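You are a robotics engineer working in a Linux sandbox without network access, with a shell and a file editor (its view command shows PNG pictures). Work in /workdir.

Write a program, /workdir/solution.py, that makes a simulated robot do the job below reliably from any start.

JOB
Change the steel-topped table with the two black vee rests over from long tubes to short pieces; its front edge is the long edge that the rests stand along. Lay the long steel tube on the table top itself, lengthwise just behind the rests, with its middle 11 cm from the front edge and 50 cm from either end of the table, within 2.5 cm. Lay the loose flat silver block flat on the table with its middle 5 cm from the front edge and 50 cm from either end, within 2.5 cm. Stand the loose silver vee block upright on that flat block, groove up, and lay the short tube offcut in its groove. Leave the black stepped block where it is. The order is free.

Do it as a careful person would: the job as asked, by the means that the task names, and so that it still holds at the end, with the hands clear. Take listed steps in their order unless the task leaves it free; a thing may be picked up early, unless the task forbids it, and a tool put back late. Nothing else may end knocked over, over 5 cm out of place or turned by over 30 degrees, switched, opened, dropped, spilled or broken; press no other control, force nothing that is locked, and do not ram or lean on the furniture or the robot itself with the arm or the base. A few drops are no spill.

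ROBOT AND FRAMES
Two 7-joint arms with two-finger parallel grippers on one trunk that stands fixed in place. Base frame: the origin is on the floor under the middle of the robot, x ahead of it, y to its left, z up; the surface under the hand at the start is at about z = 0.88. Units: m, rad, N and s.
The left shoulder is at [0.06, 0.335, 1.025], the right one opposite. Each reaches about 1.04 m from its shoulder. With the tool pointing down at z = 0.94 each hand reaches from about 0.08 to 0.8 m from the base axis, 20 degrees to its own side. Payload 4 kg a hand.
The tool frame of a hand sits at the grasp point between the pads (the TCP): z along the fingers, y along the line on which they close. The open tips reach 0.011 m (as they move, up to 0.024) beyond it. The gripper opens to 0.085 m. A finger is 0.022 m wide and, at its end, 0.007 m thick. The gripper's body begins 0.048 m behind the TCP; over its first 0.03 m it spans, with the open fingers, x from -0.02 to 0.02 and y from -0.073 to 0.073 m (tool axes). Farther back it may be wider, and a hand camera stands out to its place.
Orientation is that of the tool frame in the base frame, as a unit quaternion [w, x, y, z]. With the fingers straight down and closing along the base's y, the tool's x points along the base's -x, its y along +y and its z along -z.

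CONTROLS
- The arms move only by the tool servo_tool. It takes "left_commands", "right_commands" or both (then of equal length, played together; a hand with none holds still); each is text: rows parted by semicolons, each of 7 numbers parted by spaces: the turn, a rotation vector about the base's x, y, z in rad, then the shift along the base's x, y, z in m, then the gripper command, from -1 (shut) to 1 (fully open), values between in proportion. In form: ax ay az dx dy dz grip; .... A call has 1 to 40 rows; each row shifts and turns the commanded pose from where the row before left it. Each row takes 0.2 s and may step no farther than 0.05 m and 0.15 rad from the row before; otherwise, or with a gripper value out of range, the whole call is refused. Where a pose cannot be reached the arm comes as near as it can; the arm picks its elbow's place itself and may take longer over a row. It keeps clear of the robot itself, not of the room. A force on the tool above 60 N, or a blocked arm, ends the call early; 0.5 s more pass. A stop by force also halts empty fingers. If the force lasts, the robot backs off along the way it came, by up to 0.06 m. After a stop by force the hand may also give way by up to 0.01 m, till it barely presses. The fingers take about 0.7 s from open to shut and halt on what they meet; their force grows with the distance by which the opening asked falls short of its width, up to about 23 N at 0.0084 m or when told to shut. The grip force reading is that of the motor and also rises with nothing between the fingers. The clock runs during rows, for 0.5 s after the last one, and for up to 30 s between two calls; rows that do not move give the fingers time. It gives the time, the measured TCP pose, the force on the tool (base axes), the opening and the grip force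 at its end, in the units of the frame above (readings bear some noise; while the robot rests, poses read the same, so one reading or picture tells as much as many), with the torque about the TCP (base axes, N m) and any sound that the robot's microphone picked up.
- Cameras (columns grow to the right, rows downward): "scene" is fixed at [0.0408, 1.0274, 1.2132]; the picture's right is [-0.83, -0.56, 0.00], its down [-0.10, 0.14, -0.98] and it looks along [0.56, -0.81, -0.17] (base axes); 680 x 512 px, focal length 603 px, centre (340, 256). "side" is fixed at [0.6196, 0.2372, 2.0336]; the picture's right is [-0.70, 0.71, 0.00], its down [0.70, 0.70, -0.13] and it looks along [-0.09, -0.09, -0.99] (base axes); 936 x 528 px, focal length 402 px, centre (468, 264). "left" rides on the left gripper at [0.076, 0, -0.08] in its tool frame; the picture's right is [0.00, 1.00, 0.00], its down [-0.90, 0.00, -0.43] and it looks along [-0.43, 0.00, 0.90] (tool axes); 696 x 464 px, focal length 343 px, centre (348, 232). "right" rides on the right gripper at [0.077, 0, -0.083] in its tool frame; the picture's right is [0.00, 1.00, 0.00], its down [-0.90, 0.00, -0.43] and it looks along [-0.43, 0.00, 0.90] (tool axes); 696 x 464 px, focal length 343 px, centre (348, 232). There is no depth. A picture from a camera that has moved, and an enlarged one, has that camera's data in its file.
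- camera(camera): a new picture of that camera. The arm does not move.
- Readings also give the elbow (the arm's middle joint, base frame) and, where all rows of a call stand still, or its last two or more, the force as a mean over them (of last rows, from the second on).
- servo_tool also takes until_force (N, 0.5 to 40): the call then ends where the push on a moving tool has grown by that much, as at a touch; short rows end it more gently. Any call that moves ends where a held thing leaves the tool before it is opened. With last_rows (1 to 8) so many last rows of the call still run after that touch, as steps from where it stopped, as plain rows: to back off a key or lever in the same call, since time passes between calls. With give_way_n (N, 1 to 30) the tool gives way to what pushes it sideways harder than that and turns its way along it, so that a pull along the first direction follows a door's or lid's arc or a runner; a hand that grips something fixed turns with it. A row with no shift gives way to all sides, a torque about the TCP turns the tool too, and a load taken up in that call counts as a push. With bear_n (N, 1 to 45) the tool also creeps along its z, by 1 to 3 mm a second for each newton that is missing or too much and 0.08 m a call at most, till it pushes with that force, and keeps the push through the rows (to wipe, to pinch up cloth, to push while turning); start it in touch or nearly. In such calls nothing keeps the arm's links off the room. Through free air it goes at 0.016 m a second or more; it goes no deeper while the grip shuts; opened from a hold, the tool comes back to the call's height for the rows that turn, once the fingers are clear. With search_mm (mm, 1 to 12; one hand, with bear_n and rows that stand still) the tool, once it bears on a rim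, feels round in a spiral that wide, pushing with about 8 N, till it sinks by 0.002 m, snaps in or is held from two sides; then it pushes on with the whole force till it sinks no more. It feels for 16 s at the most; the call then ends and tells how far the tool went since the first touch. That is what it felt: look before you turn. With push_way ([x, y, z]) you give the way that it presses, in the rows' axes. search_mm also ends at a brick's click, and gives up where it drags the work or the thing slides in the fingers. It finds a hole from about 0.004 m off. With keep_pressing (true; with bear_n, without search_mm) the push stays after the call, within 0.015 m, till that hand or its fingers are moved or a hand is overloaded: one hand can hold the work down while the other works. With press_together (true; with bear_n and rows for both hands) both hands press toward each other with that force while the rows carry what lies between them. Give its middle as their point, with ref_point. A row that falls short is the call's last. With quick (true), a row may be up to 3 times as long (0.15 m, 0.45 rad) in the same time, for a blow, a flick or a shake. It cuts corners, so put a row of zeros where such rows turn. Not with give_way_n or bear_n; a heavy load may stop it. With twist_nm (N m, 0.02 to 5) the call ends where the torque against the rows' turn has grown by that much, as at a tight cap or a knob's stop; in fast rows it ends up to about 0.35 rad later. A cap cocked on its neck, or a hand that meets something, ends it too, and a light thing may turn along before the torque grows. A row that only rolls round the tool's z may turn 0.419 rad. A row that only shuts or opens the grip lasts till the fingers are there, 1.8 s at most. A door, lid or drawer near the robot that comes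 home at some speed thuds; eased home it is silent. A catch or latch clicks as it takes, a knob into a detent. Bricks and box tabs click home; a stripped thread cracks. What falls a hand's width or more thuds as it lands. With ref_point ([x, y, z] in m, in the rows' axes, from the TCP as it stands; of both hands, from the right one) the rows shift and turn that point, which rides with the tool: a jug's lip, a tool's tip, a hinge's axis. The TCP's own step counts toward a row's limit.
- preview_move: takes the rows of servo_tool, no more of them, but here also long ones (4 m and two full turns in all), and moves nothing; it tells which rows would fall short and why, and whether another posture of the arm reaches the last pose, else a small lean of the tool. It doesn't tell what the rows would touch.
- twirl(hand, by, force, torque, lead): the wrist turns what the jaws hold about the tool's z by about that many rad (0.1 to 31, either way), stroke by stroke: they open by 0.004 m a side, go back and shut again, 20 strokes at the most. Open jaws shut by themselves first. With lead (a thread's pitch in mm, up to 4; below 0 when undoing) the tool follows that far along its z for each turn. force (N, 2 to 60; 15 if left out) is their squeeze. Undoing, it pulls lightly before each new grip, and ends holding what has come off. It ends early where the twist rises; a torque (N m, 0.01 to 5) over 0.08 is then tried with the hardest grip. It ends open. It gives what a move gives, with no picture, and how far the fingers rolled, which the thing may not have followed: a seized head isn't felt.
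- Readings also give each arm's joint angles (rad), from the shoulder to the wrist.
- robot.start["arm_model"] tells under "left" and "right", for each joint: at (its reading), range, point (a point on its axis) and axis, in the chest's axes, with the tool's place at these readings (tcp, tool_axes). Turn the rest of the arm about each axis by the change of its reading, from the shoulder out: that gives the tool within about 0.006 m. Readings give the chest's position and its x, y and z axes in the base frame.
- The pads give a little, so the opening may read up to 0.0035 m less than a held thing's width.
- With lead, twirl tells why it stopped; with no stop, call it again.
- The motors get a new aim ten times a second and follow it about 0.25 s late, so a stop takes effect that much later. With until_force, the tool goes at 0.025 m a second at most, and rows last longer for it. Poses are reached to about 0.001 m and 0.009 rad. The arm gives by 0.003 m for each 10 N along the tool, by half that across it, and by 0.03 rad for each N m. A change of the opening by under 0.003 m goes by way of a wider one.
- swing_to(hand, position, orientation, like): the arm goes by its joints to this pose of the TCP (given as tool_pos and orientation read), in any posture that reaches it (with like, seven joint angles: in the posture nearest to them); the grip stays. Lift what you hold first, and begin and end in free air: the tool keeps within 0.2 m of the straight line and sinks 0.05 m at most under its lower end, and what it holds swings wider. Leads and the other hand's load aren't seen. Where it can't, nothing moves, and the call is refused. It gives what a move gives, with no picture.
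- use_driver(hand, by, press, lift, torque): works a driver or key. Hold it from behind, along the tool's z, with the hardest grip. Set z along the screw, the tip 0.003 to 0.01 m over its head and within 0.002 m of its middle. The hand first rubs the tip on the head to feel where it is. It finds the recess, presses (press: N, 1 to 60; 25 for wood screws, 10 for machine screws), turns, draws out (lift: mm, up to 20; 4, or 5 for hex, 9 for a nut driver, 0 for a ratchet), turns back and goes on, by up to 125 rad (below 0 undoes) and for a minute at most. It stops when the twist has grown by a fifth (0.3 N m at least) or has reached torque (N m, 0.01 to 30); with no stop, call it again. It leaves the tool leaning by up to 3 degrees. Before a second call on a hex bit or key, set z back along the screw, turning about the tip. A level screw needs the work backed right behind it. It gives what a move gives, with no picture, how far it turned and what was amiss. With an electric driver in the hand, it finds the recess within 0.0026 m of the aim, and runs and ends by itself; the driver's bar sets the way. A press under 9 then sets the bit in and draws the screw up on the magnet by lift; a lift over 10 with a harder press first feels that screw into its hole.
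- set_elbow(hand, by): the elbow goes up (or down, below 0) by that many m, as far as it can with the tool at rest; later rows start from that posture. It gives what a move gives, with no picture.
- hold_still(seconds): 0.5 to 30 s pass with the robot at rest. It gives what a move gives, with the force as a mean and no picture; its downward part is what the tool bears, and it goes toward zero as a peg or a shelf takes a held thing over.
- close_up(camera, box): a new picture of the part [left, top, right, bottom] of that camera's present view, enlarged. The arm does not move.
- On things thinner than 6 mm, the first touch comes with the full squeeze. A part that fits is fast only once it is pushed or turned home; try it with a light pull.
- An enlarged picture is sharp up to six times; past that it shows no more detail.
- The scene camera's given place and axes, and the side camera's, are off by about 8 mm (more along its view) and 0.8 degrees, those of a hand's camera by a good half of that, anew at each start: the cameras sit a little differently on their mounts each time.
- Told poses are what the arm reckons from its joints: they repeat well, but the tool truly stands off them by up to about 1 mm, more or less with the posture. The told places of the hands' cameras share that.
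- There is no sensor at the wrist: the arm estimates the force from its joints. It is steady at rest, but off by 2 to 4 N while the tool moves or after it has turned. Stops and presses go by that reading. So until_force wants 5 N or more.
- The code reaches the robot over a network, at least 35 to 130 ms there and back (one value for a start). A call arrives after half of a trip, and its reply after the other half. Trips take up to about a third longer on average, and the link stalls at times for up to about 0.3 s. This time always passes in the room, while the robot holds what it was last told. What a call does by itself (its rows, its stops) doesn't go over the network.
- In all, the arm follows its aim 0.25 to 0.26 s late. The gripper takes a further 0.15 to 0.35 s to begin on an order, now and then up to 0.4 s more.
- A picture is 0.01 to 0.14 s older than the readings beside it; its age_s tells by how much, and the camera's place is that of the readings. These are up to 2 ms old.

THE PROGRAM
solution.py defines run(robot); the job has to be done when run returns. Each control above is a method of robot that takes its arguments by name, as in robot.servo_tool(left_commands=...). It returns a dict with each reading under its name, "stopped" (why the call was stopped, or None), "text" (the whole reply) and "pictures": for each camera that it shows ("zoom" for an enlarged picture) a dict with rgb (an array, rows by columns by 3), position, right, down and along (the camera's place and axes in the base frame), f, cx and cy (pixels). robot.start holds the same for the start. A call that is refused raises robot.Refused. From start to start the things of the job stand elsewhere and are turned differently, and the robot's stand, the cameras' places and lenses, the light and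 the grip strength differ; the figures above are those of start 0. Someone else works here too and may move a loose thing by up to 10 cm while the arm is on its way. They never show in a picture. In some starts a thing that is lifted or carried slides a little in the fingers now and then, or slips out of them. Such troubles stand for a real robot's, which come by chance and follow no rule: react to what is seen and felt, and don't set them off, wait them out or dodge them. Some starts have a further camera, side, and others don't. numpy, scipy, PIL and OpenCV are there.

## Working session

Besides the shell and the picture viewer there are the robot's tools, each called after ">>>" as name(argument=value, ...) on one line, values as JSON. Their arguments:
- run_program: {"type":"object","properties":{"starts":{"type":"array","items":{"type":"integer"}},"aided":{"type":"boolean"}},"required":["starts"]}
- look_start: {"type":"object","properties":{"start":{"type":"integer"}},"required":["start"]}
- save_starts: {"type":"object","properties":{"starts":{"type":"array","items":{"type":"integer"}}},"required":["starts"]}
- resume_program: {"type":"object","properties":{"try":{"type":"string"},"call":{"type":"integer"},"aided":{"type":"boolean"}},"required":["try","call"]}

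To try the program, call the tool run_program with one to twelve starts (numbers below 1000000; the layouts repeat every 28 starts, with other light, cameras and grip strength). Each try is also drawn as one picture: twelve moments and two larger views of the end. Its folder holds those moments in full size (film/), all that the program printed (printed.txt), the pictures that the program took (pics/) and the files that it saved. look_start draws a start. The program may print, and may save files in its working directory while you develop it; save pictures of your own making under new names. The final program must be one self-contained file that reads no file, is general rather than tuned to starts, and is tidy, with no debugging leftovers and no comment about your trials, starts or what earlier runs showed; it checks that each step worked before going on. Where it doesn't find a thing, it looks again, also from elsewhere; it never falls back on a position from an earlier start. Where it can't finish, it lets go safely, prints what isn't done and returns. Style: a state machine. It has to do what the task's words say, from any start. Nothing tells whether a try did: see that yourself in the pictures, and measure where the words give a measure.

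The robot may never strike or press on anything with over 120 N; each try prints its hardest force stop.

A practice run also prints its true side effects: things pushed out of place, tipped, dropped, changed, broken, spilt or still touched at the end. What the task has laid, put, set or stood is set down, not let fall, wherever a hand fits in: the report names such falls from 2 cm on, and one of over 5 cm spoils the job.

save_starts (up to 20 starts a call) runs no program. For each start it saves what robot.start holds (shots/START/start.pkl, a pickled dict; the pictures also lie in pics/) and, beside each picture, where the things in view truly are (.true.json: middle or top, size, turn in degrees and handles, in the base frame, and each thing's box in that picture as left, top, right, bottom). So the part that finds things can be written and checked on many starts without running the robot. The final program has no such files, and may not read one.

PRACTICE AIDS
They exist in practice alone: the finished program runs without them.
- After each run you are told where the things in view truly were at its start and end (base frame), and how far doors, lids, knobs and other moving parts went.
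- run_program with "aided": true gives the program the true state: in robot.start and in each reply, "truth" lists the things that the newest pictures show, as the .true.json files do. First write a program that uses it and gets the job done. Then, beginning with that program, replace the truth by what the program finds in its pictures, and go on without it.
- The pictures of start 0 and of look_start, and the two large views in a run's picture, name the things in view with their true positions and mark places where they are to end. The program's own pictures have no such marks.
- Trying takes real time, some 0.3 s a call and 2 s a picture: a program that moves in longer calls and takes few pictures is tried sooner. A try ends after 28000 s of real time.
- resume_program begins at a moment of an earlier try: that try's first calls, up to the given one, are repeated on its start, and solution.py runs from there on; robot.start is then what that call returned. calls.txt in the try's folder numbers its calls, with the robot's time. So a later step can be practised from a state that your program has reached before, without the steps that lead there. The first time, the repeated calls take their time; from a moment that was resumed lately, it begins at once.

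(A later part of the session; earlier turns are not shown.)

```bash
cd /workdir && wc -l src/*.py devwrap.py dev.py && cat src/a_geometry.py src/b_models.py
```

```text
  176 src/a_geometry.py
  154 src/b_models.py
  323 src/c_vision.py
  110 src/d_arm.py
  197 src/e_plan.py
  411 src/f_job.py
   37 devwrap.py
   20 dev.py
 1428 total
"""Change the fixture table over from long tubes to short pieces.

One arm does the work and sees with its hand camera. The table and the parts are found by
matching their outlines to the edges in several pictures; grasps and paths are checked against a
box model of the hand and the table. `Changeover` at the end of the file is the state machine.
"""
import itertools
from dataclasses import dataclass
from enum import Enum, auto
from functools import cached_property, lru_cache

import cv2
import numpy as np
from scipy.spatial.transform import Rotation

X, Y, Z = np.eye(3)
DEG = np.pi / 180


# ---------------------------------------------------------------------------- geometry

def turn(vector):
    return Rotation.from_rotvec(vector).as_matrix()


def turn_between(start, end):
    return Rotation.from_matrix(end @ start.T).as_rotvec()


def length(vector):
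    return np.linalg.norm(vector, axis=-1)


def unit(vector):
    return vector / np.maximum(length(vector), 1e-12)[..., None]


def wrap(angle):
    return (angle + np.pi) % (2 * np.pi) - np.pi


def bearing(vector):
    return np.arctan2(vector[1], vector[0])


def lattice(*axes):
    return np.stack(np.meshgrid(*axes, indexing="ij"), -1).reshape(-1, len(axes))


class Pose:
    """A rigid transform; calling it maps points from its frame into the parent frame."""

    def __init__(self, R=np.eye(3), p=(0, 0, 0)):
        self.R, self.p = np.asarray(R, float), np.asarray(p, float)

    def __call__(self, points):
        return np.asarray(points) @ self.R.T + self.p

    def __matmul__(self, other):
        return Pose(self.R @ other.R, self(other.p))

    def inv(self):
        return Pose(self.R.T, -self.p @ self.R)

    def shifted(self, shift):
        return Pose(self.R, self.p + shift)

    def nudged(self, twist):
        """Shift by twist[:3] and turn by twist[3:] about the own origin, in the parent's axes."""
        return Pose(turn(twist[3:]) @ self.R, self.p + twist[:3])

    def twist_to(self, other):
        return np.r_[other.p - self.p, turn_between(self.R, other.R)]


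class Solid:
    """Boxes (x0, x1, y0, y1, z0, z1) in a common frame."""

    def __init__(self, boxes, pose=Pose()):
        boxes = np.array(boxes, float).reshape(-1, 3, 2)
        self.low, self.high, self.pose = boxes.min(2), boxes.max(2), pose

    def distance(self, points, limit=0.04):
        """Least signed distance of the points from the boxes, up to a limit."""
        local, least = self.pose.inv()(points), limit
        near = ((self.low < local.max(0) + limit) & (self.high > local.min(0) - limit)).all(1)
        for low, high in zip(self.low[near], self.high[near]):
            outside = np.maximum(low - local, local - high)
            depth = outside.max(1).min()
            if depth < least:
                least = depth if depth < 0 else min(least, length(np.maximum(outside, 0)).min())
        return least

    def hides(self, points, eye):
        """Whether a box stands between each point and the eye."""
        inverse = self.pose.inv()
        eye = inverse(eye)
        rays = (inverse(points) - eye)[:, None] + 1e-12
        a, b = (self.low + 0.001 - eye) / rays, (self.high - 0.001 - eye) / rays
        enter, leave = np.minimum(a, b).max(2), np.maximum(a, b).min(2)
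        return ((enter < leave) & (enter < 0.99) & (enter > 0)).any(1)

    def corners(self):
        return [self.pose(lattice(*zip(low, high))) for low, high in zip(self.low, self.high)]

    def surface(self, spacing):
        points = []
        for low, high in zip(self.low, self.high):
            counts = np.ceil((high - low) / spacing).astype(int) + 1
            grid = lattice(*map(np.linspace, low, high, counts))
            points.append(grid[((grid == low) | (grid == high)).any(1)])
        return self.pose(np.vstack(points))


def clearance(points, solids):
    return min(solid.distance(points) for solid in solids)


class Outline:
    """Sample points on the edges of a shape.

    A sample is (point, tangent, normals of the two faces that meet there, number of these faces
    that must face the eye, swell). A swell moves the point from the axis of a round body to its
    silhouette.
    """

    def __init__(self, samples):
        self.points, self.tangents, self.normals, self.needed, self.swell = (
            np.array(column, float) for column in zip(*samples))

    def facing(self, eye):
        sight = unit(eye - self.points)
        shown = (np.einsum("nkj,nj->nk", self.normals, sight) > 0.12).sum(1) >= self.needed
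        across = np.cross(self.tangents, sight)
        shown &= length(across) > 0.4
        points = self.points + self.swell[:, None] * unit(across)
        return points[shown], self.tangents[shown]


def edge(start, end, spacing, normals=(Z, Z), needed=0, swell=0.0):
    start, span = np.array(start, float), np.subtract(end, start)
    count = int(round(length(span) / spacing))
    return [(start + span * (i + 0.5) / count, unit(span), normals, needed, swell)
            for i in range(count)]


def prism_edges(x0, x1, profile, spacing):
    """Edges of a counter-clockwise (y, z) profile drawn out along x."""
    corners = np.c_[np.zeros(len(profile)), profile]
    sides = np.roll(corners, -1, 0) - corners
    normals = unit(np.cross(sides, X))
    samples = []
    for i, corner in enumerate(corners):
        needed = 1 if np.cross(sides[i - 1], sides[i])[0] > 0 else 2
        samples += edge(corner + x0 * X, corner + x1 * X, spacing, normals[[i - 1, i]], needed)
        for x, end in ((x0, -X), (x1, X)):
            start = corner + x * X
            samples += edge(start, start + sides[i], spacing, (end, normals[i]), 1)
    return samples


def box_edges(box, spacing):
    x0, x1, y0, y1, z0, z1 = box
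    return prism_edges(x0, x1, [(y0, z0), (y1, z0), (y1, z1), (y0, z1)], spacing)


def tube_edges(half, radius, bore, spacing):
    samples = []
    for side in (-1, 1):
        samples += edge(-half * X, half * X, spacing, swell=side * radius)
        end = side * X
        for angle in np.arange(0, 360, 20) * DEG:
            out = np.cos(angle) * Y + np.sin(angle) * Z
            samples.append((half * end + radius * out, np.cross(X, out), (end, out), 1, 0))
            samples.append((half * end + bore * out, np.cross(X, out), (0.4 * end,) * 2, 1, 0))
    return samples


# ---------------------------------------------------------------------------- the table
# Table frame: origin on the top at the middle of the front edge, x along that edge, y into the
# table, z up.

NOMINAL_TABLE_HEIGHT = 0.88
TABLE_TOP = (-0.5, 0.5, 0.0, 0.45, -0.06, 0.0)
REST_X, REST_Y, REST_HALF_WIDTH, REST_HEIGHT, REST_SEAT = 0.2, 0.06, 0.025, 0.04, 0.0387
RESTS = [(x - half, x + half, REST_Y - REST_HALF_WIDTH, REST_Y + REST_HALF_WIDTH, 0, height)
         for x in (-REST_X, REST_X) for half, height in ((0.02, REST_HEIGHT), (0.032, 0.003))]
STATIONS = [box for x in (-0.35, -0.08, 0.17, 0.37)
            for box in ((x - 0.05, x + 0.05, 0.1505, 0.3, 0, 0.019),
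                        (x - 0.025, x + 0.025, 0.1605, 0.2, 0.02, 0.079))]
FEET = [(-0.245, -0.195, 0.17, 0.23, 0, 0.008), (0.255, 0.305, 0.14, 0.2, 0, 0.008),
        (0.418, 0.487, 0.105, 0.19, 0, 0.019),
        (0.04, 0.06, 0.11, 0.15, 0, 0.019), (-0.44, -0.42, 0.12, 0.16, 0, 0.019)]  # slide rails
UPRIGHTS = [
    (0.427, 0.478, 0.117, 0.167, 0, 0.148), (0.446, 0.458, 0.088, 0.12, 0.098, 0.112),  # end stop
    (0.028, 0.085, 0.145, 0.21, 0, 0.15), (0.04, 0.06, 0.111, 0.15, 0.075, 0.097),  # middle slide
    (-0.452, -0.395, 0.152, 0.21, 0, 0.175), (-0.44, -0.42, 0.118, 0.16, 0.095, 0.12),  # end slide
    (0.257, 0.301, 0.185, 0.21, 0, 0.14), (0.269, 0.289, 0.13, 0.19, 0.1, 0.128),  # sensors
    (-0.228, -0.208, 0.15, 0.21, 0.1, 0.128),
    (-0.5, 0.5, 0.21, 0.45, 0, 0.21), (-0.8, 0.8, 0.42, 0.6, 0, 1.2)]  # rear clamps and fence
FIXTURES = RESTS + STATIONS + FEET + UPRIGHTS
TABLE_OUTLINE = Outline(
    edge((-0.5, 0.0015, 0), (0.5, 0.0015, 0), 0.008)
    + [sample for x in (-0.498, 0.498) for sample in edge((x, 0, 0), (x, 0.2, 0), 0.008)]
    + [sample for box in RESTS + STATIONS + FEET for sample in box_edges(box, 0.012)
       if sample[0][1] < 0.21])


# ---------------------------------------------------------------------------- the hand

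FULL_OPENING = 0.0853
PAD_HALF_WIDTH, PAD_LENGTH = 0.011, 0.0375
CAMERA_PLACE = (0.076, 0, -0.08)
HAND_BODY = [(-0.03, 0.03, -0.04, 0.04, -0.09, -0.06), (-0.041, 0.041, -0.041, 0.041, -0.25, -0.09),
             (-0.054, -0.04, -0.018, 0.018, -0.115, -0.074),
             (0.04, 0.096, -0.022, 0.022, -0.115, -0.072), (0.04, 0.082, -0.045, 0.045, -0.157, -0.133)]


def tip_reach(opening):
    """How far the finger tips stand beyond the TCP; they swing on an arc as they close."""
    return np.sqrt(0.057 ** 2 - (opening / 2 - 0.006) ** 2) - 0.033


def finger_boxes(opening):
    inner, tip = opening / 2, tip_reach(opening)
    links = [(0.011, inner, inner + 0.007, tip - 0.007, tip),
             (0.011, inner, inner + 0.012, tip - 0.036, tip - 0.007),
             (0.014, inner, inner + 0.02, tip - 0.044, tip - 0.036),
             (0.018, inner - 0.004, inner + 0.031, tip - 0.06, tip - 0.044),
             (0.02, 0.0, max(inner + 0.031, 0.05 + 0.45 * inner), -0.09, -0.044)]
    return [(-half, half, side * y0, side * y1, z0, z1)
            for half, y0, y1, z0, z1 in links for side in (-1, 1)]


@lru_cache(maxsize=None)
def hand_points(opening):
    fingers = finger_boxes(opening)
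    return np.vstack([Solid(fingers[:4]).surface(0.0045), Solid(fingers[4:]).surface(0.011),
                      Solid(HAND_BODY).surface(0.016)])


def hand_axes(heading, lean=0.0):
    """Fingers down with the camera toward `heading`, then the tips swung that way by `lean`."""
    return turn(heading * Z) @ np.diag([1.0, -1, -1]) @ turn(lean * Y)


def heading_and_swing(axes):
    """Split a tool orientation into a turn about the vertical and a swing away from it."""
    _, _, z, w = Rotation.from_matrix(axes @ hand_axes(0)).as_quat()
    heading = wrap(2 * np.arctan2(z, w))
    return heading, Rotation.from_matrix(hand_axes(heading).T @ axes).as_rotvec()


def pad_outline(opening):
    """The bright side faces of the two pads, which the hand camera always sees."""
    inner, tip, samples = opening / 2, tip_reach(opening), []
    for side in (-1, 1):
        corners = [(PAD_HALF_WIDTH, side * (inner + y), tip - back) for y, back in
                   ((0.0014, 0.0029), (0.0066, 0.0029), (0.0066, 0.0371), (0.0014, 0.0371))]
        for start, end in zip(corners, corners[1:] + corners[:1]):
            samples += edge(start, end, 0.0012 if start[2] == end[2] else 0.003)
    return Outline(samples)


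# ---------------------------------------------------------------------------- the loose parts
# Part frames: origin at the middle, x along the length (the groove, the bore), z up.

@dataclass(eq=False)
class Part:
    name: str
    half: np.ndarray
    outline: Outline
    boxes: list
    stances: list  # (orientation, turn after which it looks the same); the usual one comes first
    is_round: bool = False

    def solid(self, pose):
        return Solid(self.boxes, pose)

    @cached_property
    def points(self):
        return Solid(self.boxes).surface(max(0.008, self.half[0] / 20))

    def drop(self, axes):
        """Height of the middle above the lowest point."""
        if self.is_round:
            return abs(axes[2, 0]) * self.half[0] + length(axes[2, 1:]) * self.half[1]
        return np.abs(axes[2]) @ self.half


UPRIGHT, ON_SIDE, ON_END, OVERTURNED = (turn(v * DEG) for v in (0 * X, 90 * X, 90 * Y, 180 * X))
TUBE_RADIUS = 0.0125


def tube_part(name, half, spacing, stances):
    slabs = [(-half, half, -y, y, -z, z) for y, z in
             (TUBE_RADIUS * np.array([np.cos(a * DEG), np.sin(a * DEG)]) for a in (15, 45, 75))]
    return Part(name, np.array([half, TUBE_RADIUS, TUBE_RADIUS]),
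                Outline(tube_edges(half, TUBE_RADIUS, 0.0098, spacing)), slabs, stances, True)


def flat_part():
    x, y, z = half = np.array([0.0375, 0.025, 0.0125])
    box = (-x, x, -y, y, -z, z)
    return Part("flat block", half, Outline(box_edges(box, 0.005)), [box],
                [(UPRIGHT, 180), (ON_SIDE, 180), (ON_END, 180)])


def vee_part():
    x, y, z = half = np.array([0.0275, 0.025, 0.0225])
    side = [(y, -z), (y, z), (0.02, z), (0.0015, z - 0.0185)]
    profile = side + [(-a, b) for a, b in reversed(side)]
    boxes = [(-x, x, sign * inner, sign * y, -z, z - 0.02 + inner)
             for sign in (-1, 1) for inner in np.linspace(0, 0.02, 9)]
    return Part("vee block", half, Outline(prism_edges(-x, x, profile, 0.006)), boxes,
                [(UPRIGHT, 180), (ON_SIDE, 360), (ON_END, 360), (OVERTURNED, 180)])


def stepped_part():
    x, y, z = half = np.array([0.0125, 0.03, 0.025])
    steps = [(y - 0.012 * i, y - 0.012 * (i + 1), z - 0.01 * i) for i in range(5)]
    profile = [(-y, -z), (y, -z)] + [(a, top) for *ends, top in steps for a in ends]
    return Part("stepped block", half, Outline(prism_edges(-x, x, profile, 0.006)),
                [(-x, x, a, b, -z, top) for a, b, top in steps], [(UPRIGHT, 360)])


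TUBE = tube_part("long tube", 0.31, 0.008, [(UPRIGHT, 180)])
OFFCUT = tube_part("tube offcut", 0.026, 0.004, [(UPRIGHT, 180), (ON_END, 1)])
FLAT, VEE, STEPPED = flat_part(), vee_part(), stepped_part()
GROOVE_SEAT = VEE.half[2] - 0.02 + TUBE_RADIUS * np.sqrt(2)
```

```bash
cd /workdir && cat src/c_vision.py src/d_arm.py
```

```text
# ---------------------------------------------------------------------------- seeing

DIRECTIONS = 12


def edge_kernel(angle):
    """A derivative across the direction of an edge, averaged along it."""
    y, x = np.mgrid[-6:7, -6:7]
    across, along = x * np.cos(angle) + y * np.sin(angle), y * np.cos(angle) - x * np.sin(angle)
    kernel = across * np.exp(-0.5 * (across / 0.9) ** 2 - 0.5 * (along / 2.5) ** 2)
    return (kernel / (kernel * across).sum()).astype(np.float32)


class View:
    """One picture with its camera, reduced to thin edges sorted by direction."""

    def __init__(self, picture, tool=None, opening=None):
        axes = np.column_stack([picture["right"], picture["down"], picture["along"]])
        self.told = Pose(Rotation.from_matrix(axes).as_matrix(), picture["position"])
        self.pose, self.tool, self.opening = self.told, tool, opening
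        self.f, self.centre = picture["f"], np.array([picture["cx"], picture["cy"]]) - 0.5
        self.rgb = np.ascontiguousarray(picture["rgb"], np.uint8)
        self.size = np.array(self.rgb.shape[1::-1])
        self.clear = np.pad(np.ones(self.size[::-1] - 8, np.uint8), 4)
        self.slopes = self._slopes()
        self._responses = {}

    def _slopes(self):
        """Edge strength for each direction, in units of the picture's noise."""
        logs = np.log(self.rgb.astype(np.float32) + 30)
        image = np.dstack([logs.mean(2), logs[..., 0] - logs[..., 2]])
        slopes = np.stack([length(cv2.filter2D(image, -1, edge_kernel(i * np.pi / DIRECTIONS)))
                           for i in range(DIRECTIONS)])
        slopes *= np.clip((slopes / (slopes.max(0) + 1e-9) - 0.6) / 0.25, 0, 1)
        return (slopes / max(1.6 * np.percentile(slopes.max(0), 35), 0.004)).astype(np.float16)

    def correct(self, mount_error):
        """Apply the camera's mounting error and blank out the fingers."""
        self.pose = self.told @ mount_error
        fingers = Solid(finger_boxes(self.opening), self.pose.inv() @ self.tool)
        for corners in fingers.corners():
            hull = cv2.convexHull(self.pixels(corners).astype(np.int32))
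            cv2.fillConvexPoly(self.clear, hull, 0)
            cv2.polylines(self.clear, [hull], True, 0, 7)
        self._responses.clear()

    def pixels(self, points):
        return points[..., :2] / np.maximum(points[..., 2:], 0.01) * self.f + self.centre

    def cell(self, pixels):
        index = np.clip(pixels + 0.5, 0, self.size - 1).astype(np.intp)
        return index[..., 1], index[..., 0]

    def on_level(self, pixels, height):
        rays = np.c_[(pixels - self.centre) / self.f, np.ones(len(pixels))] @ self.pose.R.T
        return self.pose.p + rays * (height - self.pose.p[2]) / np.minimum(rays[:, 2:], -1e-3)

    def draw(self, points, tangents):
        """Pixels, normals and direction numbers of edge samples given in the camera's frame."""
        pixels = self.pixels(points)
        along = unit(self.pixels(points + 1e-4 * tangents) - pixels)
        normals = along[:, ::-1] * (1, -1)
        directions = np.round(bearing(normals.T) * DIRECTIONS / np.pi).astype(int) % DIRECTIONS
        return pixels, normals, directions

    def response(self, spread):
        """How much an edge within `spread` pixels stands out from the clutter around it."""
        if spread not in self._responses:
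            disc = cv2.getStructuringElement(cv2.MORPH_ELLIPSE, (2 * spread + 1,) * 2)
            layers = []
            for i, slope in enumerate(self.slopes.astype(np.float32)):
                angle = i * np.pi / DIRECTIONS
                step = np.round([np.sin(angle), np.cos(angle)]).astype(int)
                crest = slope >= np.maximum(*(np.roll(slope, s, (0, 1)) for s in (step, -step)))
                layer = cv2.dilate(crest * self.clear * slope ** 2 / (slope ** 2 + 2), disc)
                layer = cv2.GaussianBlur(layer, (0, 0), 0.6 * spread)
                layers.append(layer - 0.6 * cv2.blur(layer, (8 * spread + 9,) * 2))
            self._responses[spread] = np.stack(layers).astype(np.float16)
        return self._responses[spread]

    def nearest_edges(self, pixels, normals, directions, reach):
        """Offset along each normal to the best edge within reach, and how distinct it is."""
        steps = np.arange(-np.ceil(reach) - 1, np.ceil(reach) + 2)
        spots = np.round(pixels[:, None] + steps[:, None] * normals[:, None])
        offsets = ((spots - pixels[:, None]) * normals[:, None]).sum(2)
        profile = self.slopes[(directions[:, None], *self.cell(spots))].astype(float)
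        middle = profile[:, 1:-1]
        crest = (middle >= profile[:, :-2]) & (middle >= profile[:, 2:])
        distinct = crest * middle ** 2 / (middle ** 2 + 1)
        merit = distinct * middle ** 0.25 * np.exp(-(steps[1:-1] / reach) ** 2)
        rows, best = np.arange(len(pixels)), merit.argmax(1)
        around = rows[:, None], best[:, None] + np.arange(3)
        weights = profile[around] ** 2 + 1e-9
        return (offsets[around] * weights).sum(1) / weights.sum(1), distinct[rows, best]


def sweep(view, outline, pose, shifts, spread):
    """Edge response of an outline at a pose for each of many shifts, all in the camera's frame."""
    points, tangents = outline.facing(pose.inv().p)
    points = pose(points)
    directions = view.draw(points, tangents @ pose.R.T)[2]
    cells = view.cell(view.pixels(points + shifts[:, None]))
    return view.response(spread)[(directions, *cells)].mean(1, dtype=np.float32)


def best_shift(views, outline, pose, shifts, spread):
    """The highest response over all views, and the shifted pose that gives it."""
    scores = sum(sweep(view, outline, view.pose.inv() @ pose, shifts @ view.pose.R, spread)
                 for view in views)
    return scores.max(), pose.shifted(shifts[scores.argmax()])


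def ranked(guesses):
    return [pose for _, pose in sorted(guesses, key=lambda guess: -guess[0])]


@dataclass
class Match:
    """The visible samples of an outline in one view, with the edges found beside them."""
    points: np.ndarray
    pixels: np.ndarray
    normals: np.ndarray
    misses: np.ndarray
    distinct: np.ndarray
    reach: float
    share: float


def match(view, outline, pose, reach, solids=()):
    """Pair an outline, posed in the camera's frame, with the edges within `reach` metres."""
    points, tangents = outline.facing(pose.inv().p)
    placed = pose(points)
    pixels, normals, directions = view.draw(placed, tangents @ pose.R.T)
    shown = (view.clear[view.cell(pixels)] > 0) & (placed[:, 2] > 0.03)
    for solid in solids:
        shown &= ~solid.hides(view.pose(placed), view.pose.p)
    if shown.sum() < 8:
        return None
    reach = max(reach * view.f / np.median(placed[shown, 2]), 2.0)
    found = view.nearest_edges(pixels[shown], normals[shown], directions[shown], reach)
    return Match(points[shown], pixels[shown], normals[shown], *found, reach, shown.mean())


def align(views, outline, place, spreads, reaches, solids=()):
    """Fit the parameters of place(parameters, view), the outline's pose in each camera's frame.

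    `spreads` are the parameters' expected sizes. Returns the parameters, the share of the visible
    outline that lies on edges, and how many whole views of the outline that amounts to.
    """
    values, prior = np.zeros(len(spreads)), np.diag(1 / np.square(spreads))
    for reach in reaches:
        rows = []
        for view in views:
            pair = match(view, outline, place(values, view), reach, solids)
            if pair:
                moved = [view.pixels(place(values + step, view)(pair.points)) - pair.pixels
                         for step in 1e-5 * np.eye(len(values))]
                rates = (np.array(moved) * pair.normals).sum(2).T / 1e-5
                rows.append(np.c_[np.c_[rates, pair.misses] / (0.4 * pair.reach), pair.distinct])
        if not rows:
            return values, 0.0, 0.0
        rows = np.vstack(rows)
        rates, misses, distinct = rows[:, :-2], rows[:, -2], rows[:, -1]
        step = np.zeros(len(values))
        for softness in (4, 1, 1, 1):
            weighted = rates.T * distinct / (1 + (misses - rates @ step) ** 2 / softness) ** 2
            step = np.linalg.solve(weighted @ rates + prior, weighted @ misses - prior @ values)
        values = values + step
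    pairs = [match(view, outline, place(values, view), 0.0016, solids) for view in views]
    shares = [pair.share for pair in pairs if pair]
    fits = [np.mean(pair.distinct * np.exp(-1.5 * (pair.misses / pair.reach) ** 2))
            for pair in pairs if pair]
    return values, np.dot(fits, shares) / max(sum(shares), 1e-9), sum(shares)


def find_camera_shift(views):
    """How far the hand camera sits off its told place, from where the pads appear."""
    outline = pad_outline(np.mean([view.opening for view in views]))
    steps = np.arange(-0.024, 0.0241, 0.001)
    layers = [lattice(steps, steps, [depth]) for depth in np.arange(-0.036, 0.0361, 0.002)]
    scores = [sum(sweep(view, outline, view.told.inv() @ view.tool, -shifts, 2) for view in views)
              for shifts in layers]
    rough = np.vstack(layers)[np.argmax(scores)]
    fine, quality, _ = align(
        views, outline, lambda x, view: (view.told.inv() @ view.tool).shifted(-rough - x),
        [0.003] * 3, (0.0012, 0.0008, 0.0006))
    return rough + fine, quality


def table_guesses(views):
    """Take each long straight line for the table's front edge and slide the table along it."""
    slides, guesses = np.arange(-0.5, 0.5, 0.008), []
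    shifts = lattice(slides, (-0.008, 0, 0.008), [0])
    lines = []
    for view in views:
        edges = cv2.Canny(cv2.GaussianBlur(view.rgb, (0, 0), 1.2), 30, 70) * view.clear
        found = cv2.HoughLinesP(edges, 1, DEG / 2, 60, minLineLength=90, maxLineGap=8)
        for ends in () if found is None else found.reshape(-1, 2, 2):
            start, end = view.on_level(ends, NOMINAL_TABLE_HEIGHT)
            if 0.1 < length(end - start) < 1.1 and length((start + end)[:2] / 2) < 1.3:
                lines.append((length(ends[1] - ends[0]), (start + end) / 2, bearing(end - start)))
    for _, middle, heading in sorted(lines, key=lambda line: -line[0])[:40]:
        for flip in (0, np.pi):
            pose = Pose(turn((heading + flip) * Z), middle)
            if pose.inv().p[1] < 0.2:
                guesses.append(best_shift(views, TABLE_OUTLINE, pose, shifts @ pose.R.T, 4))
    return ranked(guesses)[:8]


def find_table(views):
    """The table's pose and the quality of its fit."""
    best, freedom = (None, 0.0), np.eye(6)[[0, 1, 2, 5]]
    for guess in table_guesses(views):
        values, quality, seen = align(
            views, TABLE_OUTLINE, lambda x, view: view.pose.inv() @ guess.nudged(x @ freedom),
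            (0.02, 0.02, 0.003, 0.05), (0.012, 0.008, 0.006, 0.004, 0.003),
            [Solid(FIXTURES, guess)])
        if seen > 0.2 and quality > best[1]:
            best = guess.nudged(values @ freedom), quality
    return best


def refine_table(views, table, shift):
    """Fit the table together with the camera's tilt on its mount, keeping the pads in place."""
    pads = views[0].told.inv()(views[0].tool.p) - shift
    freedom, steps = np.eye(6)[[0, 1, 2, 5]], np.arange(-0.027, 0.028, 0.003)
    shifts = lattice(steps, steps, (-0.005, 0, 0.005))
    table = ranked(best_shift(views, TABLE_OUTLINE, table @ Pose(turn(yaw * Z)), shifts, 3)
                   for yaw in np.arange(-1.2, 1.3, 0.3) * DEG)[0]

    def mount(values):
        tilt = turn(values[4:])
        return Pose(tilt, shift + pads - tilt @ pads)

    values, quality, _ = align(
        views, TABLE_OUTLINE,
        lambda x, view: (view.told @ mount(x)).inv() @ table.nudged(x[:4] @ freedom),
        (0.02, 0.02, 0.005, 0.05, 0.003, 0.003, 0.003),
        (0.006, 0.005, 0.004, 0.003, 0.003, 0.002, 0.002, 0.002), [Solid(FIXTURES, table)])
    return table.nudged(values[:4] @ freedom), mount(values), quality


@dataclass
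class Sighting:
    pose: Pose
    quality: float
    seen: float


ON_PLANE = np.eye(6)[[0, 1, 5]] * [[0.01], [0.01], [0.3]]


def refine_part(part, views, guess, solids, freedom=ON_PLANE, reaches=(0.004, 0.003, 0.002)):
    """Fit a part near a guess; each row of `freedom` is a twist that it may have undergone."""
    values, quality, seen = align(
        views, part.outline, lambda x, view: view.pose.inv() @ guess.nudged(x @ freedom),
        np.ones(len(freedom)), reaches, solids)
    return Sighting(guess.nudged(values @ freedom), quality, seen)


def part_guesses(part, views, frame, area, stances):
    """Likely poses of a part resting on the frame's xy plane within (x0, x1, y0, y1)."""
    counts = [int(np.ceil((high - low) / 0.06)) for low, high in (area[:2], area[2:])]
    tile = np.diff(area)[::2] / counts
    shifts = lattice(*(np.arange(-side / 2, side / 2, 0.0025) for side in tile), [0]) @ frame.R.T
    guesses = []
    for middle in (lattice(*map(np.arange, counts)) + 0.5) * tile + area[::2]:
        showing = []
        for view in views:
            spot = view.pose.inv()(frame((*middle, 0)))
            if (np.abs(view.pixels(spot) / view.size - 0.5) < 0.5).all():
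                showing.append((view, int(np.clip(round(0.0018 * view.f / spot[2]), 2, 4))))
        for axes, period in stances if showing else ():
            peaks = []
            for yaw in np.arange(0, period, 6) * DEG:
                pose = frame @ Pose(turn(yaw * Z) @ axes, (*middle, part.drop(axes)))
                scores = sum(sweep(view, part.outline, view.pose.inv() @ pose,
                                   shifts @ view.pose.R, spread) for view, spread in showing)
                peaks.append((scores.max() / np.sqrt(len(showing)),
                              pose.shifted(shifts[scores.argmax()])))
            guesses += [peak for i, peak in enumerate(peaks)
                        if peak[0] >= max(peaks[i - 1][0], peaks[(i + 1) % len(peaks)][0])]
    return ranked(guesses)


def search_part(part, views, frame, area, stances, solids):
    """Sightings of a part that overlap nothing else, the best first."""
    guesses = (pose for pose in part_guesses(part, views, frame, np.array(area), stances)
               if clearance(pose(0.8 * part.points), solids) > -0.002)
    sightings = [refine_part(part, views, pose, solids) for pose in itertools.islice(guesses, 8)]
    return sorted((s for s in sightings if s.seen > 0.6), key=lambda s: -s.quality)


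def search_tube(views, table, solids):
    """Sightings of the long tube, which can only lie about lengthwise, the best first."""
    shifts = lattice(np.arange(-0.15, 0.151, 0.004), np.arange(0, 0.15, 0.003), [0]) @ table.R.T
    freedom = np.kron(np.eye(2), table.R.T)[[0, 1, 2, 4, 5]] * 0.01
    sightings = []
    for height in (REST_SEAT, 0.028, TUBE_RADIUS):
        guess = ranked(best_shift(views, TUBE.outline, table @ Pose(turn(yaw * Z), height * Z),
                                  shifts, 3) for yaw in np.arange(-2, 3) * DEG)[0]
        sightings.append(refine_part(TUBE, views, guess, solids, freedom,
                                     (0.006, 0.005, 0.004, 0.003, 0.002, 0.002)))
    return sorted((s for s in sightings if s.seen > 0.6), key=lambda s: -s.quality)


def find_in_hand(part, view, expected):
    """Sighting of a held part, which can slide along the pads and pivot between them."""
    x, y, z = view.tool.R.T
    freedom = np.array([np.r_[0.004 * x, 0, 0, 0], np.r_[0.0003 * y, 0, 0, 0],
                        np.r_[0.004 * z, 0, 0, 0], np.r_[0, 0, 0, 0.1 * y]])
    pivots = np.arange(-32, 33, 4) * DEG
    if part.is_round and abs(y @ expected.R[:, 0]) > 0.9:
        freedom, pivots = freedom[:3], [0]
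    steps = np.arange(-0.018, 0.0181, 0.001)
    shifts = lattice(steps, [0], steps) @ view.tool.R.T
    guesses = ranked(best_shift([view], part.outline, expected.nudged(np.r_[0, 0, 0, pivot * y]),
                                shifts, 4) for pivot in pivots)
    sightings = [refine_part(part, [view], guess, (), freedom, (0.003, 0.002, 0.0015))
                 for guess in [expected] + guesses[:3]]
    return max(sightings, key=lambda s: s.quality - 5 * length(s.pose.p - expected.p))


# ---------------------------------------------------------------------------- moving

class Arm:
    """One arm with its hand and camera."""

    MAX_ROWS = 40
    MAX_WRIST_TURN = 135 * DEG

    def __init__(self, robot, side):
        self.robot, self.side, self.reading = robot, side, robot.start
        model = robot.start["arm_model"][side]
        chest = Pose(np.transpose(robot.start["chest axes"]), robot.start["chest position"])
        self.shoulder, elbow, wrist = chest(model["point"])[[1, 3, 5]]
        self.span = length(elbow - self.shoulder) + length(wrist - elbow)
        self.hand_length = length(chest(model["tcp"]) - wrist)
        self.asked_opening = FULL_OPENING
        self.mount_error = None

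    @property
    def pose(self):
        w, x, y, z = self.reading[self.side + "_orientation"]
        return Pose(Rotation.from_quat([x, y, z, w]).as_matrix(),
                    self.reading[self.side + "_tool_pos"])

    @property
    def opening(self):
        return self.reading[self.side + "_grip_width"]

    def outward(self, point):
        return bearing(point - self.shoulder)

    def wrist_turn(self, pose):
        return wrap(heading_and_swing(pose.R)[0] - self.outward(pose.p))

    def spare_reach(self, pose):
        """Distance of the wrist from where the arm would be fully stretched or fully folded."""
        distance = length(pose(-self.hand_length * Z) - self.shoulder)
        return min(self.span - distance, distance - 0.28)

    def reaches(self, pose, spare=0.008):
        return self.spare_reach(pose) > spare and abs(self.wrist_turn(pose)) < self.MAX_WRIST_TURN

    def between(self, start, end, shares):
        """Poses on the straight way, turning the way round that the wrist allows."""
        h0, h1 = (self.outward(pose.p) + self.wrist_turn(pose) for pose in (start, end))
        s0, s1 = (heading_and_swing(pose.R)[1] for pose in (start, end))
        return [Pose(hand_axes(h0 + t * (h1 - h0)) @ turn(s0 + t * (s1 - s0)),
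                     start.p + t * (end.p - start.p)) for t in shares]

    def _stations(self, way, speed, spin):
        """The pose after each row, speeding up and slowing down on each leg."""
        stations = []
        for start, end in zip([self.pose] + way, way):
            ends = self.between(start, end, np.linspace(0, 1, 5))
            angle = sum(length(turn_between(a.R, b.R)) for a, b in zip(ends, ends[1:]))
            rows = int(np.ceil(max(length(end.p - start.p) / speed, angle / spin, 0.01) / 0.2))
            pace = np.r_[0.4, np.ones(rows), 0.4] if rows > 1 else np.ones(1)
            stations += self.between(start, end, np.cumsum(pace) / pace.sum())
        return stations

    def _rows(self, stations):
        grip = np.clip(2 * self.asked_opening / FULL_OPENING - 1, -1, 1)
        twists = [a.twist_to(b) for a, b in zip([self.pose] + stations, stations)]
        rows = [" ".join(f"{value:.6f}" for value in (*t[3:], *t[:3], grip)) for t in twists]
        return {self.side + "_commands": ";".join(rows)}

    def can_follow(self, way):
        stations = []
        for start, end in zip([self.pose] + way, way):
            count = min(self.MAX_ROWS // len(way), 6)
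            stations += self.between(start, end, np.arange(1, count + 1) / count)
        try:
            return "fall short" not in self.robot.preview_move(**self._rows(stations))["text"]
        except self.robot.Refused:
            return False

    def follow(self, way, speed=0.2, spin=0.6, **options):
        """Move through the poses; returns why the robot stopped early, or None."""
        stations = self._stations(way, speed, spin)
        stations += stations[-1:]
        for first in range(0, len(stations), self.MAX_ROWS):
            rows = self._rows(stations[first:first + self.MAX_ROWS])
            self.reading = self.robot.servo_tool(**rows, **options)
            if self.reading["stopped"]:
                return self.reading["stopped"]
        return None

    def swing(self, pose):
        """Go to a pose in free air by the joints, ending with the elbow up."""
        x, y, z, w = Rotation.from_matrix(pose.R).as_quat().tolist()
        model = self.robot.start["arm_model"][self.side]
        like = np.array(model["at"])
        like[[0, 2, 4]] = np.sign(model["axis"][0][2]) * self.outward(pose.p), 0, 0
        like[6] = np.sign(model["axis"][6][2]) * self.wrist_turn(pose)
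        self.reading = self.robot.swing_to(hand=self.side, position=pose.p.tolist(),
                                           orientation=[w, x, y, z], like=like.tolist())

    def set_fingers(self, opening):
        if abs(opening - self.asked_opening) > 1e-4:
            self.asked_opening = opening
            self.reading = self.robot.servo_tool(**self._rows([self.pose]))

    def look(self):
        picture = self.robot.camera(camera=self.side)["pictures"][self.side]
        view = View(picture, self.pose, self.opening)
        if self.mount_error:
            view.correct(self.mount_error)
        return view
```

```bash
cd /workdir && cat src/e_plan.py devwrap.py dev.py
```

```text
# ---------------------------------------------------------------------------- planning

def viewpoints(arm, target, solids, distance=0.2):
    """Yield tool poses that show the target, each from another direction than those before."""
    options = []
    for aside, lean, x, y in lattice((-60, -30, 0, 30, 60), np.arange(0, 61, 10), (0, -0.04),
                                     (-0.09, -0.045, 0, 0.045, 0.09)):
        axes = hand_axes(arm.outward(target) + aside * DEG, lean * DEG)
        pose = Pose(axes, target + axes @ (x, y, -distance))
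        if arm.reaches(pose, 0.015):
            sight = unit(pose(CAMERA_PLACE) - target)
            cost = np.arccos(sight[2]) + (0.3 * lean + 0.3 * abs(aside)) * DEG + 0.5 * abs(y)
            options.append([cost, sight, pose])
    while options:
        options.sort(key=lambda option: option[0])
        _, sight, pose = options.pop(0)
        if clearance(pose(hand_points(FULL_OPENING)), solids) > 0.03:
            yield pose
            for option in options:
                option[0] += 4 * max(0.38 - length(option[1] - sight), 0)


@dataclass
class Grasp:
    hold: Pose  # the tool in the part's frame
    width: float
    cost: float
    opening: float = FULL_OPENING

    @property
    def loose(self):
        return min(self.width + 0.007, FULL_OPENING)


@dataclass
class Plan:
    part: Part
    start: Pose
    goal: Pose
    grasp: Grasp
    way: list


def hover(tool):
    """The pose backed off along the fingers from which the hand sees what it is about to take."""
    return tool @ Pose(p=-0.07 / max(-tool.R[2, 2], 0.65) * Z)


def sweep_in(tool, opening):
    """Points of the hand on its way in along the fingers."""
    return tool(np.vstack([hand_points(opening) - back * Z for back in (0, 0.025, 0.055)]))


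def grasps(part, pose):
    """Ways to pinch a part with the middle of the contact plumb over its centre of mass."""
    lies = part.is_round and abs(pose.R[2, 0]) < 0.7
    if lies:
        pinches = [(pose.R[:, 0], 2 * part.half[0], 0),
                   (unit(np.cross(Z, pose.R[:, 0])), 2 * TUBE_RADIUS, 0.8)]
    elif part.is_round:
        pinches = [(pose.R @ turn(a * DEG * X) @ Y, 2 * TUBE_RADIUS, 0) for a in range(0, 180, 30)]
    else:
        pinches = zip(pose.R.T, 2 * part.half, (0.4, 0, 1))
    leans, slides = np.arange(-60, 61, 7.5) * DEG, (0, -0.006, 0.006)
    if part is TUBE:
        leans, slides = [0], [0]
    for (axis, width, cost), sign, lean in itertools.product(pinches, (-1, 1), leans):
        if width > FULL_OPENING - 0.008 or abs(axis[2]) > 0.72:
            continue
        y = sign * axis
        level = unit(np.cross(y, -Z))
        x = turn(lean * y) @ level
        z = np.cross(x, y)
        if z[2] > -0.45:
            continue
        corner = PAD_HALF_WIDTH * abs(x[2]) + (width / 2 + 0.012) * abs(y[2])
        above_table = 0.005 if part is OFFCUT else 0.0035
        deepest = min((part.drop(pose.R) - corner - above_table) / -z[2], 0.013,
                      0.043 - np.abs(z @ pose.R) @ part.half)
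        for spare, slide in itertools.product((0, 0.0025), slides):
            sink = deepest - spare
            if sink < -0.004:
                continue
            covered = min(part.drop(pose.R) / -z[2], PAD_LENGTH - sink)
            middle = 0 if part.is_round else (covered - sink) / 2
            tcp = (pose.p + (sink - tip_reach(width)) * z + (middle * (z @ level) + slide) * level)
            yield Grasp(pose.inv() @ Pose(np.column_stack([x, y, z]), tcp), width,
                        cost + 1.2 * lean ** 2 + 50 * spare + 80 * abs(slide))


def open_grasps(arm, part, pose, obstacles, top):
    """The grasps that the hand can get into, each with the opening that leaves most room."""
    for grasp in grasps(part, pose):
        tool = pose @ grasp.hold
        if not all(map(arm.reaches, (tool, hover(tool), tool.shifted(0.04 * Z)))):
            continue
        if top.distance(tool(hand_points(grasp.width))) < 0.002:
            continue
        openings = {min(grasp.width + gap, FULL_OPENING) for gap in (0.008, 0.014, 0.022)}
        room, grasp.opening = max(
            (min(clearance(sweep_in(tool, opening), obstacles), (opening - grasp.width) / 2), opening)
            for opening in openings)
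        if room > 0.001:
            grasp.cost += 0.005 / room
            yield grasp


def release_lift(tool, grasp, obstacles, supports):
    """How far above its seat the part must be let go for the fingers to fit, or None."""
    closed = tool(hand_points(grasp.width))
    for lift in np.arange(0, 0.0131, 0.001):
        opened = sweep_in(tool.shifted(lift * Z), grasp.loose)
        if clearance(np.vstack([closed + lift * Z, opened]), supports) > 0.0012:
            return lift if clearance(opened, obstacles) > 0.002 else None
    return None


def clear_way(arm, way, points, solids, room):
    """Whether points that ride on the tool keep their distance, and the arm reaches all along."""
    for start, end in zip(way, way[1:]):
        twist = start.twist_to(end)
        count = int(length(twist[:3]) / 0.015 + length(twist[3:]) / 0.15) + 2
        for pose in arm.between(start, end, np.linspace(0, 1, count)):
            if arm.spare_reach(pose) < 0.003 or clearance(pose(points), solids) < room:
                return False
    return True


def at_height(pose, height):
    return Pose(pose.R, (*pose.p[:2], height))


def carry_routes(arm, grasp, start, end, table):
    """Ground plans of a carry: out from among the fixtures, then along the front strip."""
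    if length(end.p - start.p) < 0.15:
        yield [start, end]
        return

    def in_lane(share, turned, lane):
        pose = Pose(arm.between(start, end, [turned])[0].R, start.p + share * (end.p - start.p))
        return pose.shifted((lane - table.inv()(pose(grasp.hold.inv().p))[1]) * table.R[:, 1])

    for lane, turned in itertools.product((0.055, 0.035), (0.85, 0.0)):
        yield [start, in_lane(0.04, 0, lane), in_lane(0.7 if turned else 0.4, turned, lane), end]


def carry_way(arm, part, grasp, start, end, table, solids):
    """Tool poses that take a part, no higher than it must go, to above where it is set down."""
    if part is TUBE:
        height, behind = end.p[2] + REST_HEIGHT + 0.016, end.shifted(0.004 * table.R[:, 1])
        return [at_height(start, height), at_height(behind, height), behind.shifted(0.032 * Z)]
    hand, load = hand_points(grasp.width), grasp.hold.inv()(part.points)
    points = np.vstack([hand, load, load - 0.009 * start.R[2], load - 0.009 * end.R[2]])
    ways = []
    for route in carry_routes(arm, grasp, start, end, table):
        heights = [start.p[2] + 0.02]
        for leg in zip(route, route[1:]):
            room = 0.001 if leg[0] is start or leg[1] is end else 0.005
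            heights.append(next(
                (height for height in min(start.p[2], end.p[2]) + np.arange(0.02, 0.14, 0.006)
                 if clear_way(arm, [at_height(pose, height) for pose in leg], points, solids, room)),
                np.inf))
        heights.append(end.p[2] + 0.02)
        if max(heights) < np.inf:
            way = list(map(at_height, route, np.maximum(heights[:-1], heights[1:])))
            if all(arm.spare_reach(pose) > 0.003 for pose in way):
                ways.append((-max(heights), way))
                if max(heights) < max(start.p[2] + 0.065, end.p[2] + 0.035):
                    break
    return ranked(ways)[0] if ways else None


def plans(arm, part, start, goals, table, obstacles, supports):
    """Yield ways to bring a part to one of its (pose, cost) goals, the best first.

    `supports` are the table top and the parts that it is to rest on.
    """
    solids = obstacles + supports
    choices = open_grasps(arm, part, start, obstacles + supports[1:], supports[0])
    pairs = []
    for grasp, (goal, cost) in itertools.product(choices, goals):
        pick, place = start @ grasp.hold, goal @ grasp.hold
        if place.R[2, 2] < -0.45 and arm.reaches(place) and arm.reaches(hover(place)):
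            twist = arm.wrist_turn(place)
            cost += (grasp.cost + 0.15 * abs(twist - arm.wrist_turn(pick)) + 0.05 * twist ** 2
                     + 1 + place.R[2, 2])
            pairs.append((cost, grasp, goal))
    for _, grasp, goal in sorted(pairs, key=lambda pair: pair[0])[:400]:
        lift = release_lift(goal @ grasp.hold, grasp, obstacles, supports)
        if lift is None or (lift > 0 and part is not OFFCUT):
            continue
        goal = goal.shifted(lift * Z)
        way = carry_way(arm, part, grasp, start @ grasp.hold, goal @ grasp.hold, table, solids)
        if way:
            yield Plan(part, start, goal, grasp, way)


import pickle as _pk, time as _time, traceback as _tb
np.set_printoptions(suppress=True, precision=4, linewidth=200)
_N={'long tube':'long tube','flat block':'setup block','vee block':'vee block','tube offcut':'tube offcut','stepped block':'step block'}
class _Rec:
    def __init__(s,robot):
        s._r=robot;s.start=robot.start;s.Refused=robot.Refused;s.last=robot.start;s.truth=robot.start.get('truth');s.n=0;s.pics=open('pics.pkl','wb');s.k=0
    def __getattr__(s,name):
        def f(**kw):
            s.n+=1
            try: r=getattr(s._r,name)(**kw)
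            except s.Refused as e: note('  REFUSED',name,e);raise
            s.truth=r.get('truth') or s.truth
            if 'left_tool_pos' in r:
                s.last=r;T=_J.table or Pose()
                note(f'  #{s.n}',name[:5],r['t'],(T.inv()(r['left_tool_pos'])*1e3).round(1),'F',r['left_wrist_force'],'w',r['left_grip_width'],r['left_finger_force'],np.round(r['left_joint angles'],1),(r['stopped'] or '')[:110],*[l for l in r['text'].split('\n') if 'sound' in l or 'hear' in l])
            elif name=='preview_move':
                if 'short' in r['text']: note('  preview',r['text'][:300])
            elif r['pictures']:
                _pk.dump((list(r['pictures'].values())[0],{**{k:v for k,v in s.last.items() if k!='pictures'},'truth':s.truth}),s.pics);s.pics.flush();note('  pic',s.k);s.k+=1
            return r
        return f
def note(*words):
    T=_J.table or Pose();o=[];tr=None
    for w in words:
        if isinstance(w,Part):
            tr=[t for t in _R.truth or [] if t['name']==_N[w.name]];w=w.name
        if isinstance(w,Pose):
            q=T.inv()@w;w=f'{(q.p*1e3).round(1)} yaw {bearing(q.R[:,0])/DEG:.1f} tilt {np.arccos(np.clip(abs(q.R[2,2]),-1,1))/DEG:.0f}'
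        o.append(w)
    if tr and words[0]!='plan': o+=['TRUE',(T.inv()(tr[0]['centre'])*1e3).round(1),(tr[0]['yaw']+135+180)%360-180,tr[0]['tilt']]
    if words[0]!='seen': print(*o,file=_F,flush=True)
def run(robot):
    global _J,_R,_F
    _F=open('log.txt','w');_R=_Rec(robot);_J=Changeover(_R);t=_time.time()
    _J.run();note('real',_time.time()-t,'cpu',_time.process_time())
import glob,pickle,json,time,sys
exec(compile(''.join(open(f).read() for f in sorted(glob.glob('/workdir/src/*.py'))),'solution_all','exec'))
def truth(s):
    return {t['name']:t for f in glob.glob(f'/workdir/shots/{s}/pics/*.true.json') for t in json.load(open(f))['things']}
def toolpose(r,h):
    w,x,y,z=r[h+'_orientation']; return Pose(Rotation.from_quat([x,y,z,w]).as_matrix(),r[h+'_tool_pos'])
np.set_printoptions(suppress=True,linewidth=200)
def true_table(tr):
    y=[t for t in tr if t['name']=='long tube'][0]['centre'][1]
    return Pose(turn(-135*DEG*Z),[.608,.1704 if y<.2 else .2405,.88])@Pose(p=[0,-.06,0])
def load(run):
    L=pickle.load(open(run+'/log.pkl','rb'))
    return [View(p,toolpose(r,'left'),r['left_grip_width']) for p,r in L],[r for p,r in L]
NAMES={'long tube':TUBE,'setup block':FLAT,'vee block':VEE,'tube offcut':OFFCUT,'step block':STEPPED}
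def overlay(view,items,s=2,col=[(0,255,0),(0,0,255),(255,0,0),(0,255,255),(255,0,255),(255,255,0)]):
    im=cv2.resize(view.rgb[...,::-1],None,fx=s,fy=s,interpolation=cv2.INTER_CUBIC)
    for (o,pose),c in zip(items,itertools.cycle(col)):
        rel=view.pose.inv()@pose;p,_=o.facing(rel.inv().p)
        for q in (view.pixels(rel(p))+.5)*s: cv2.circle(im,tuple(np.clip(q,-9e3,9e3).astype(int)),1,c,-1)
    return im
```

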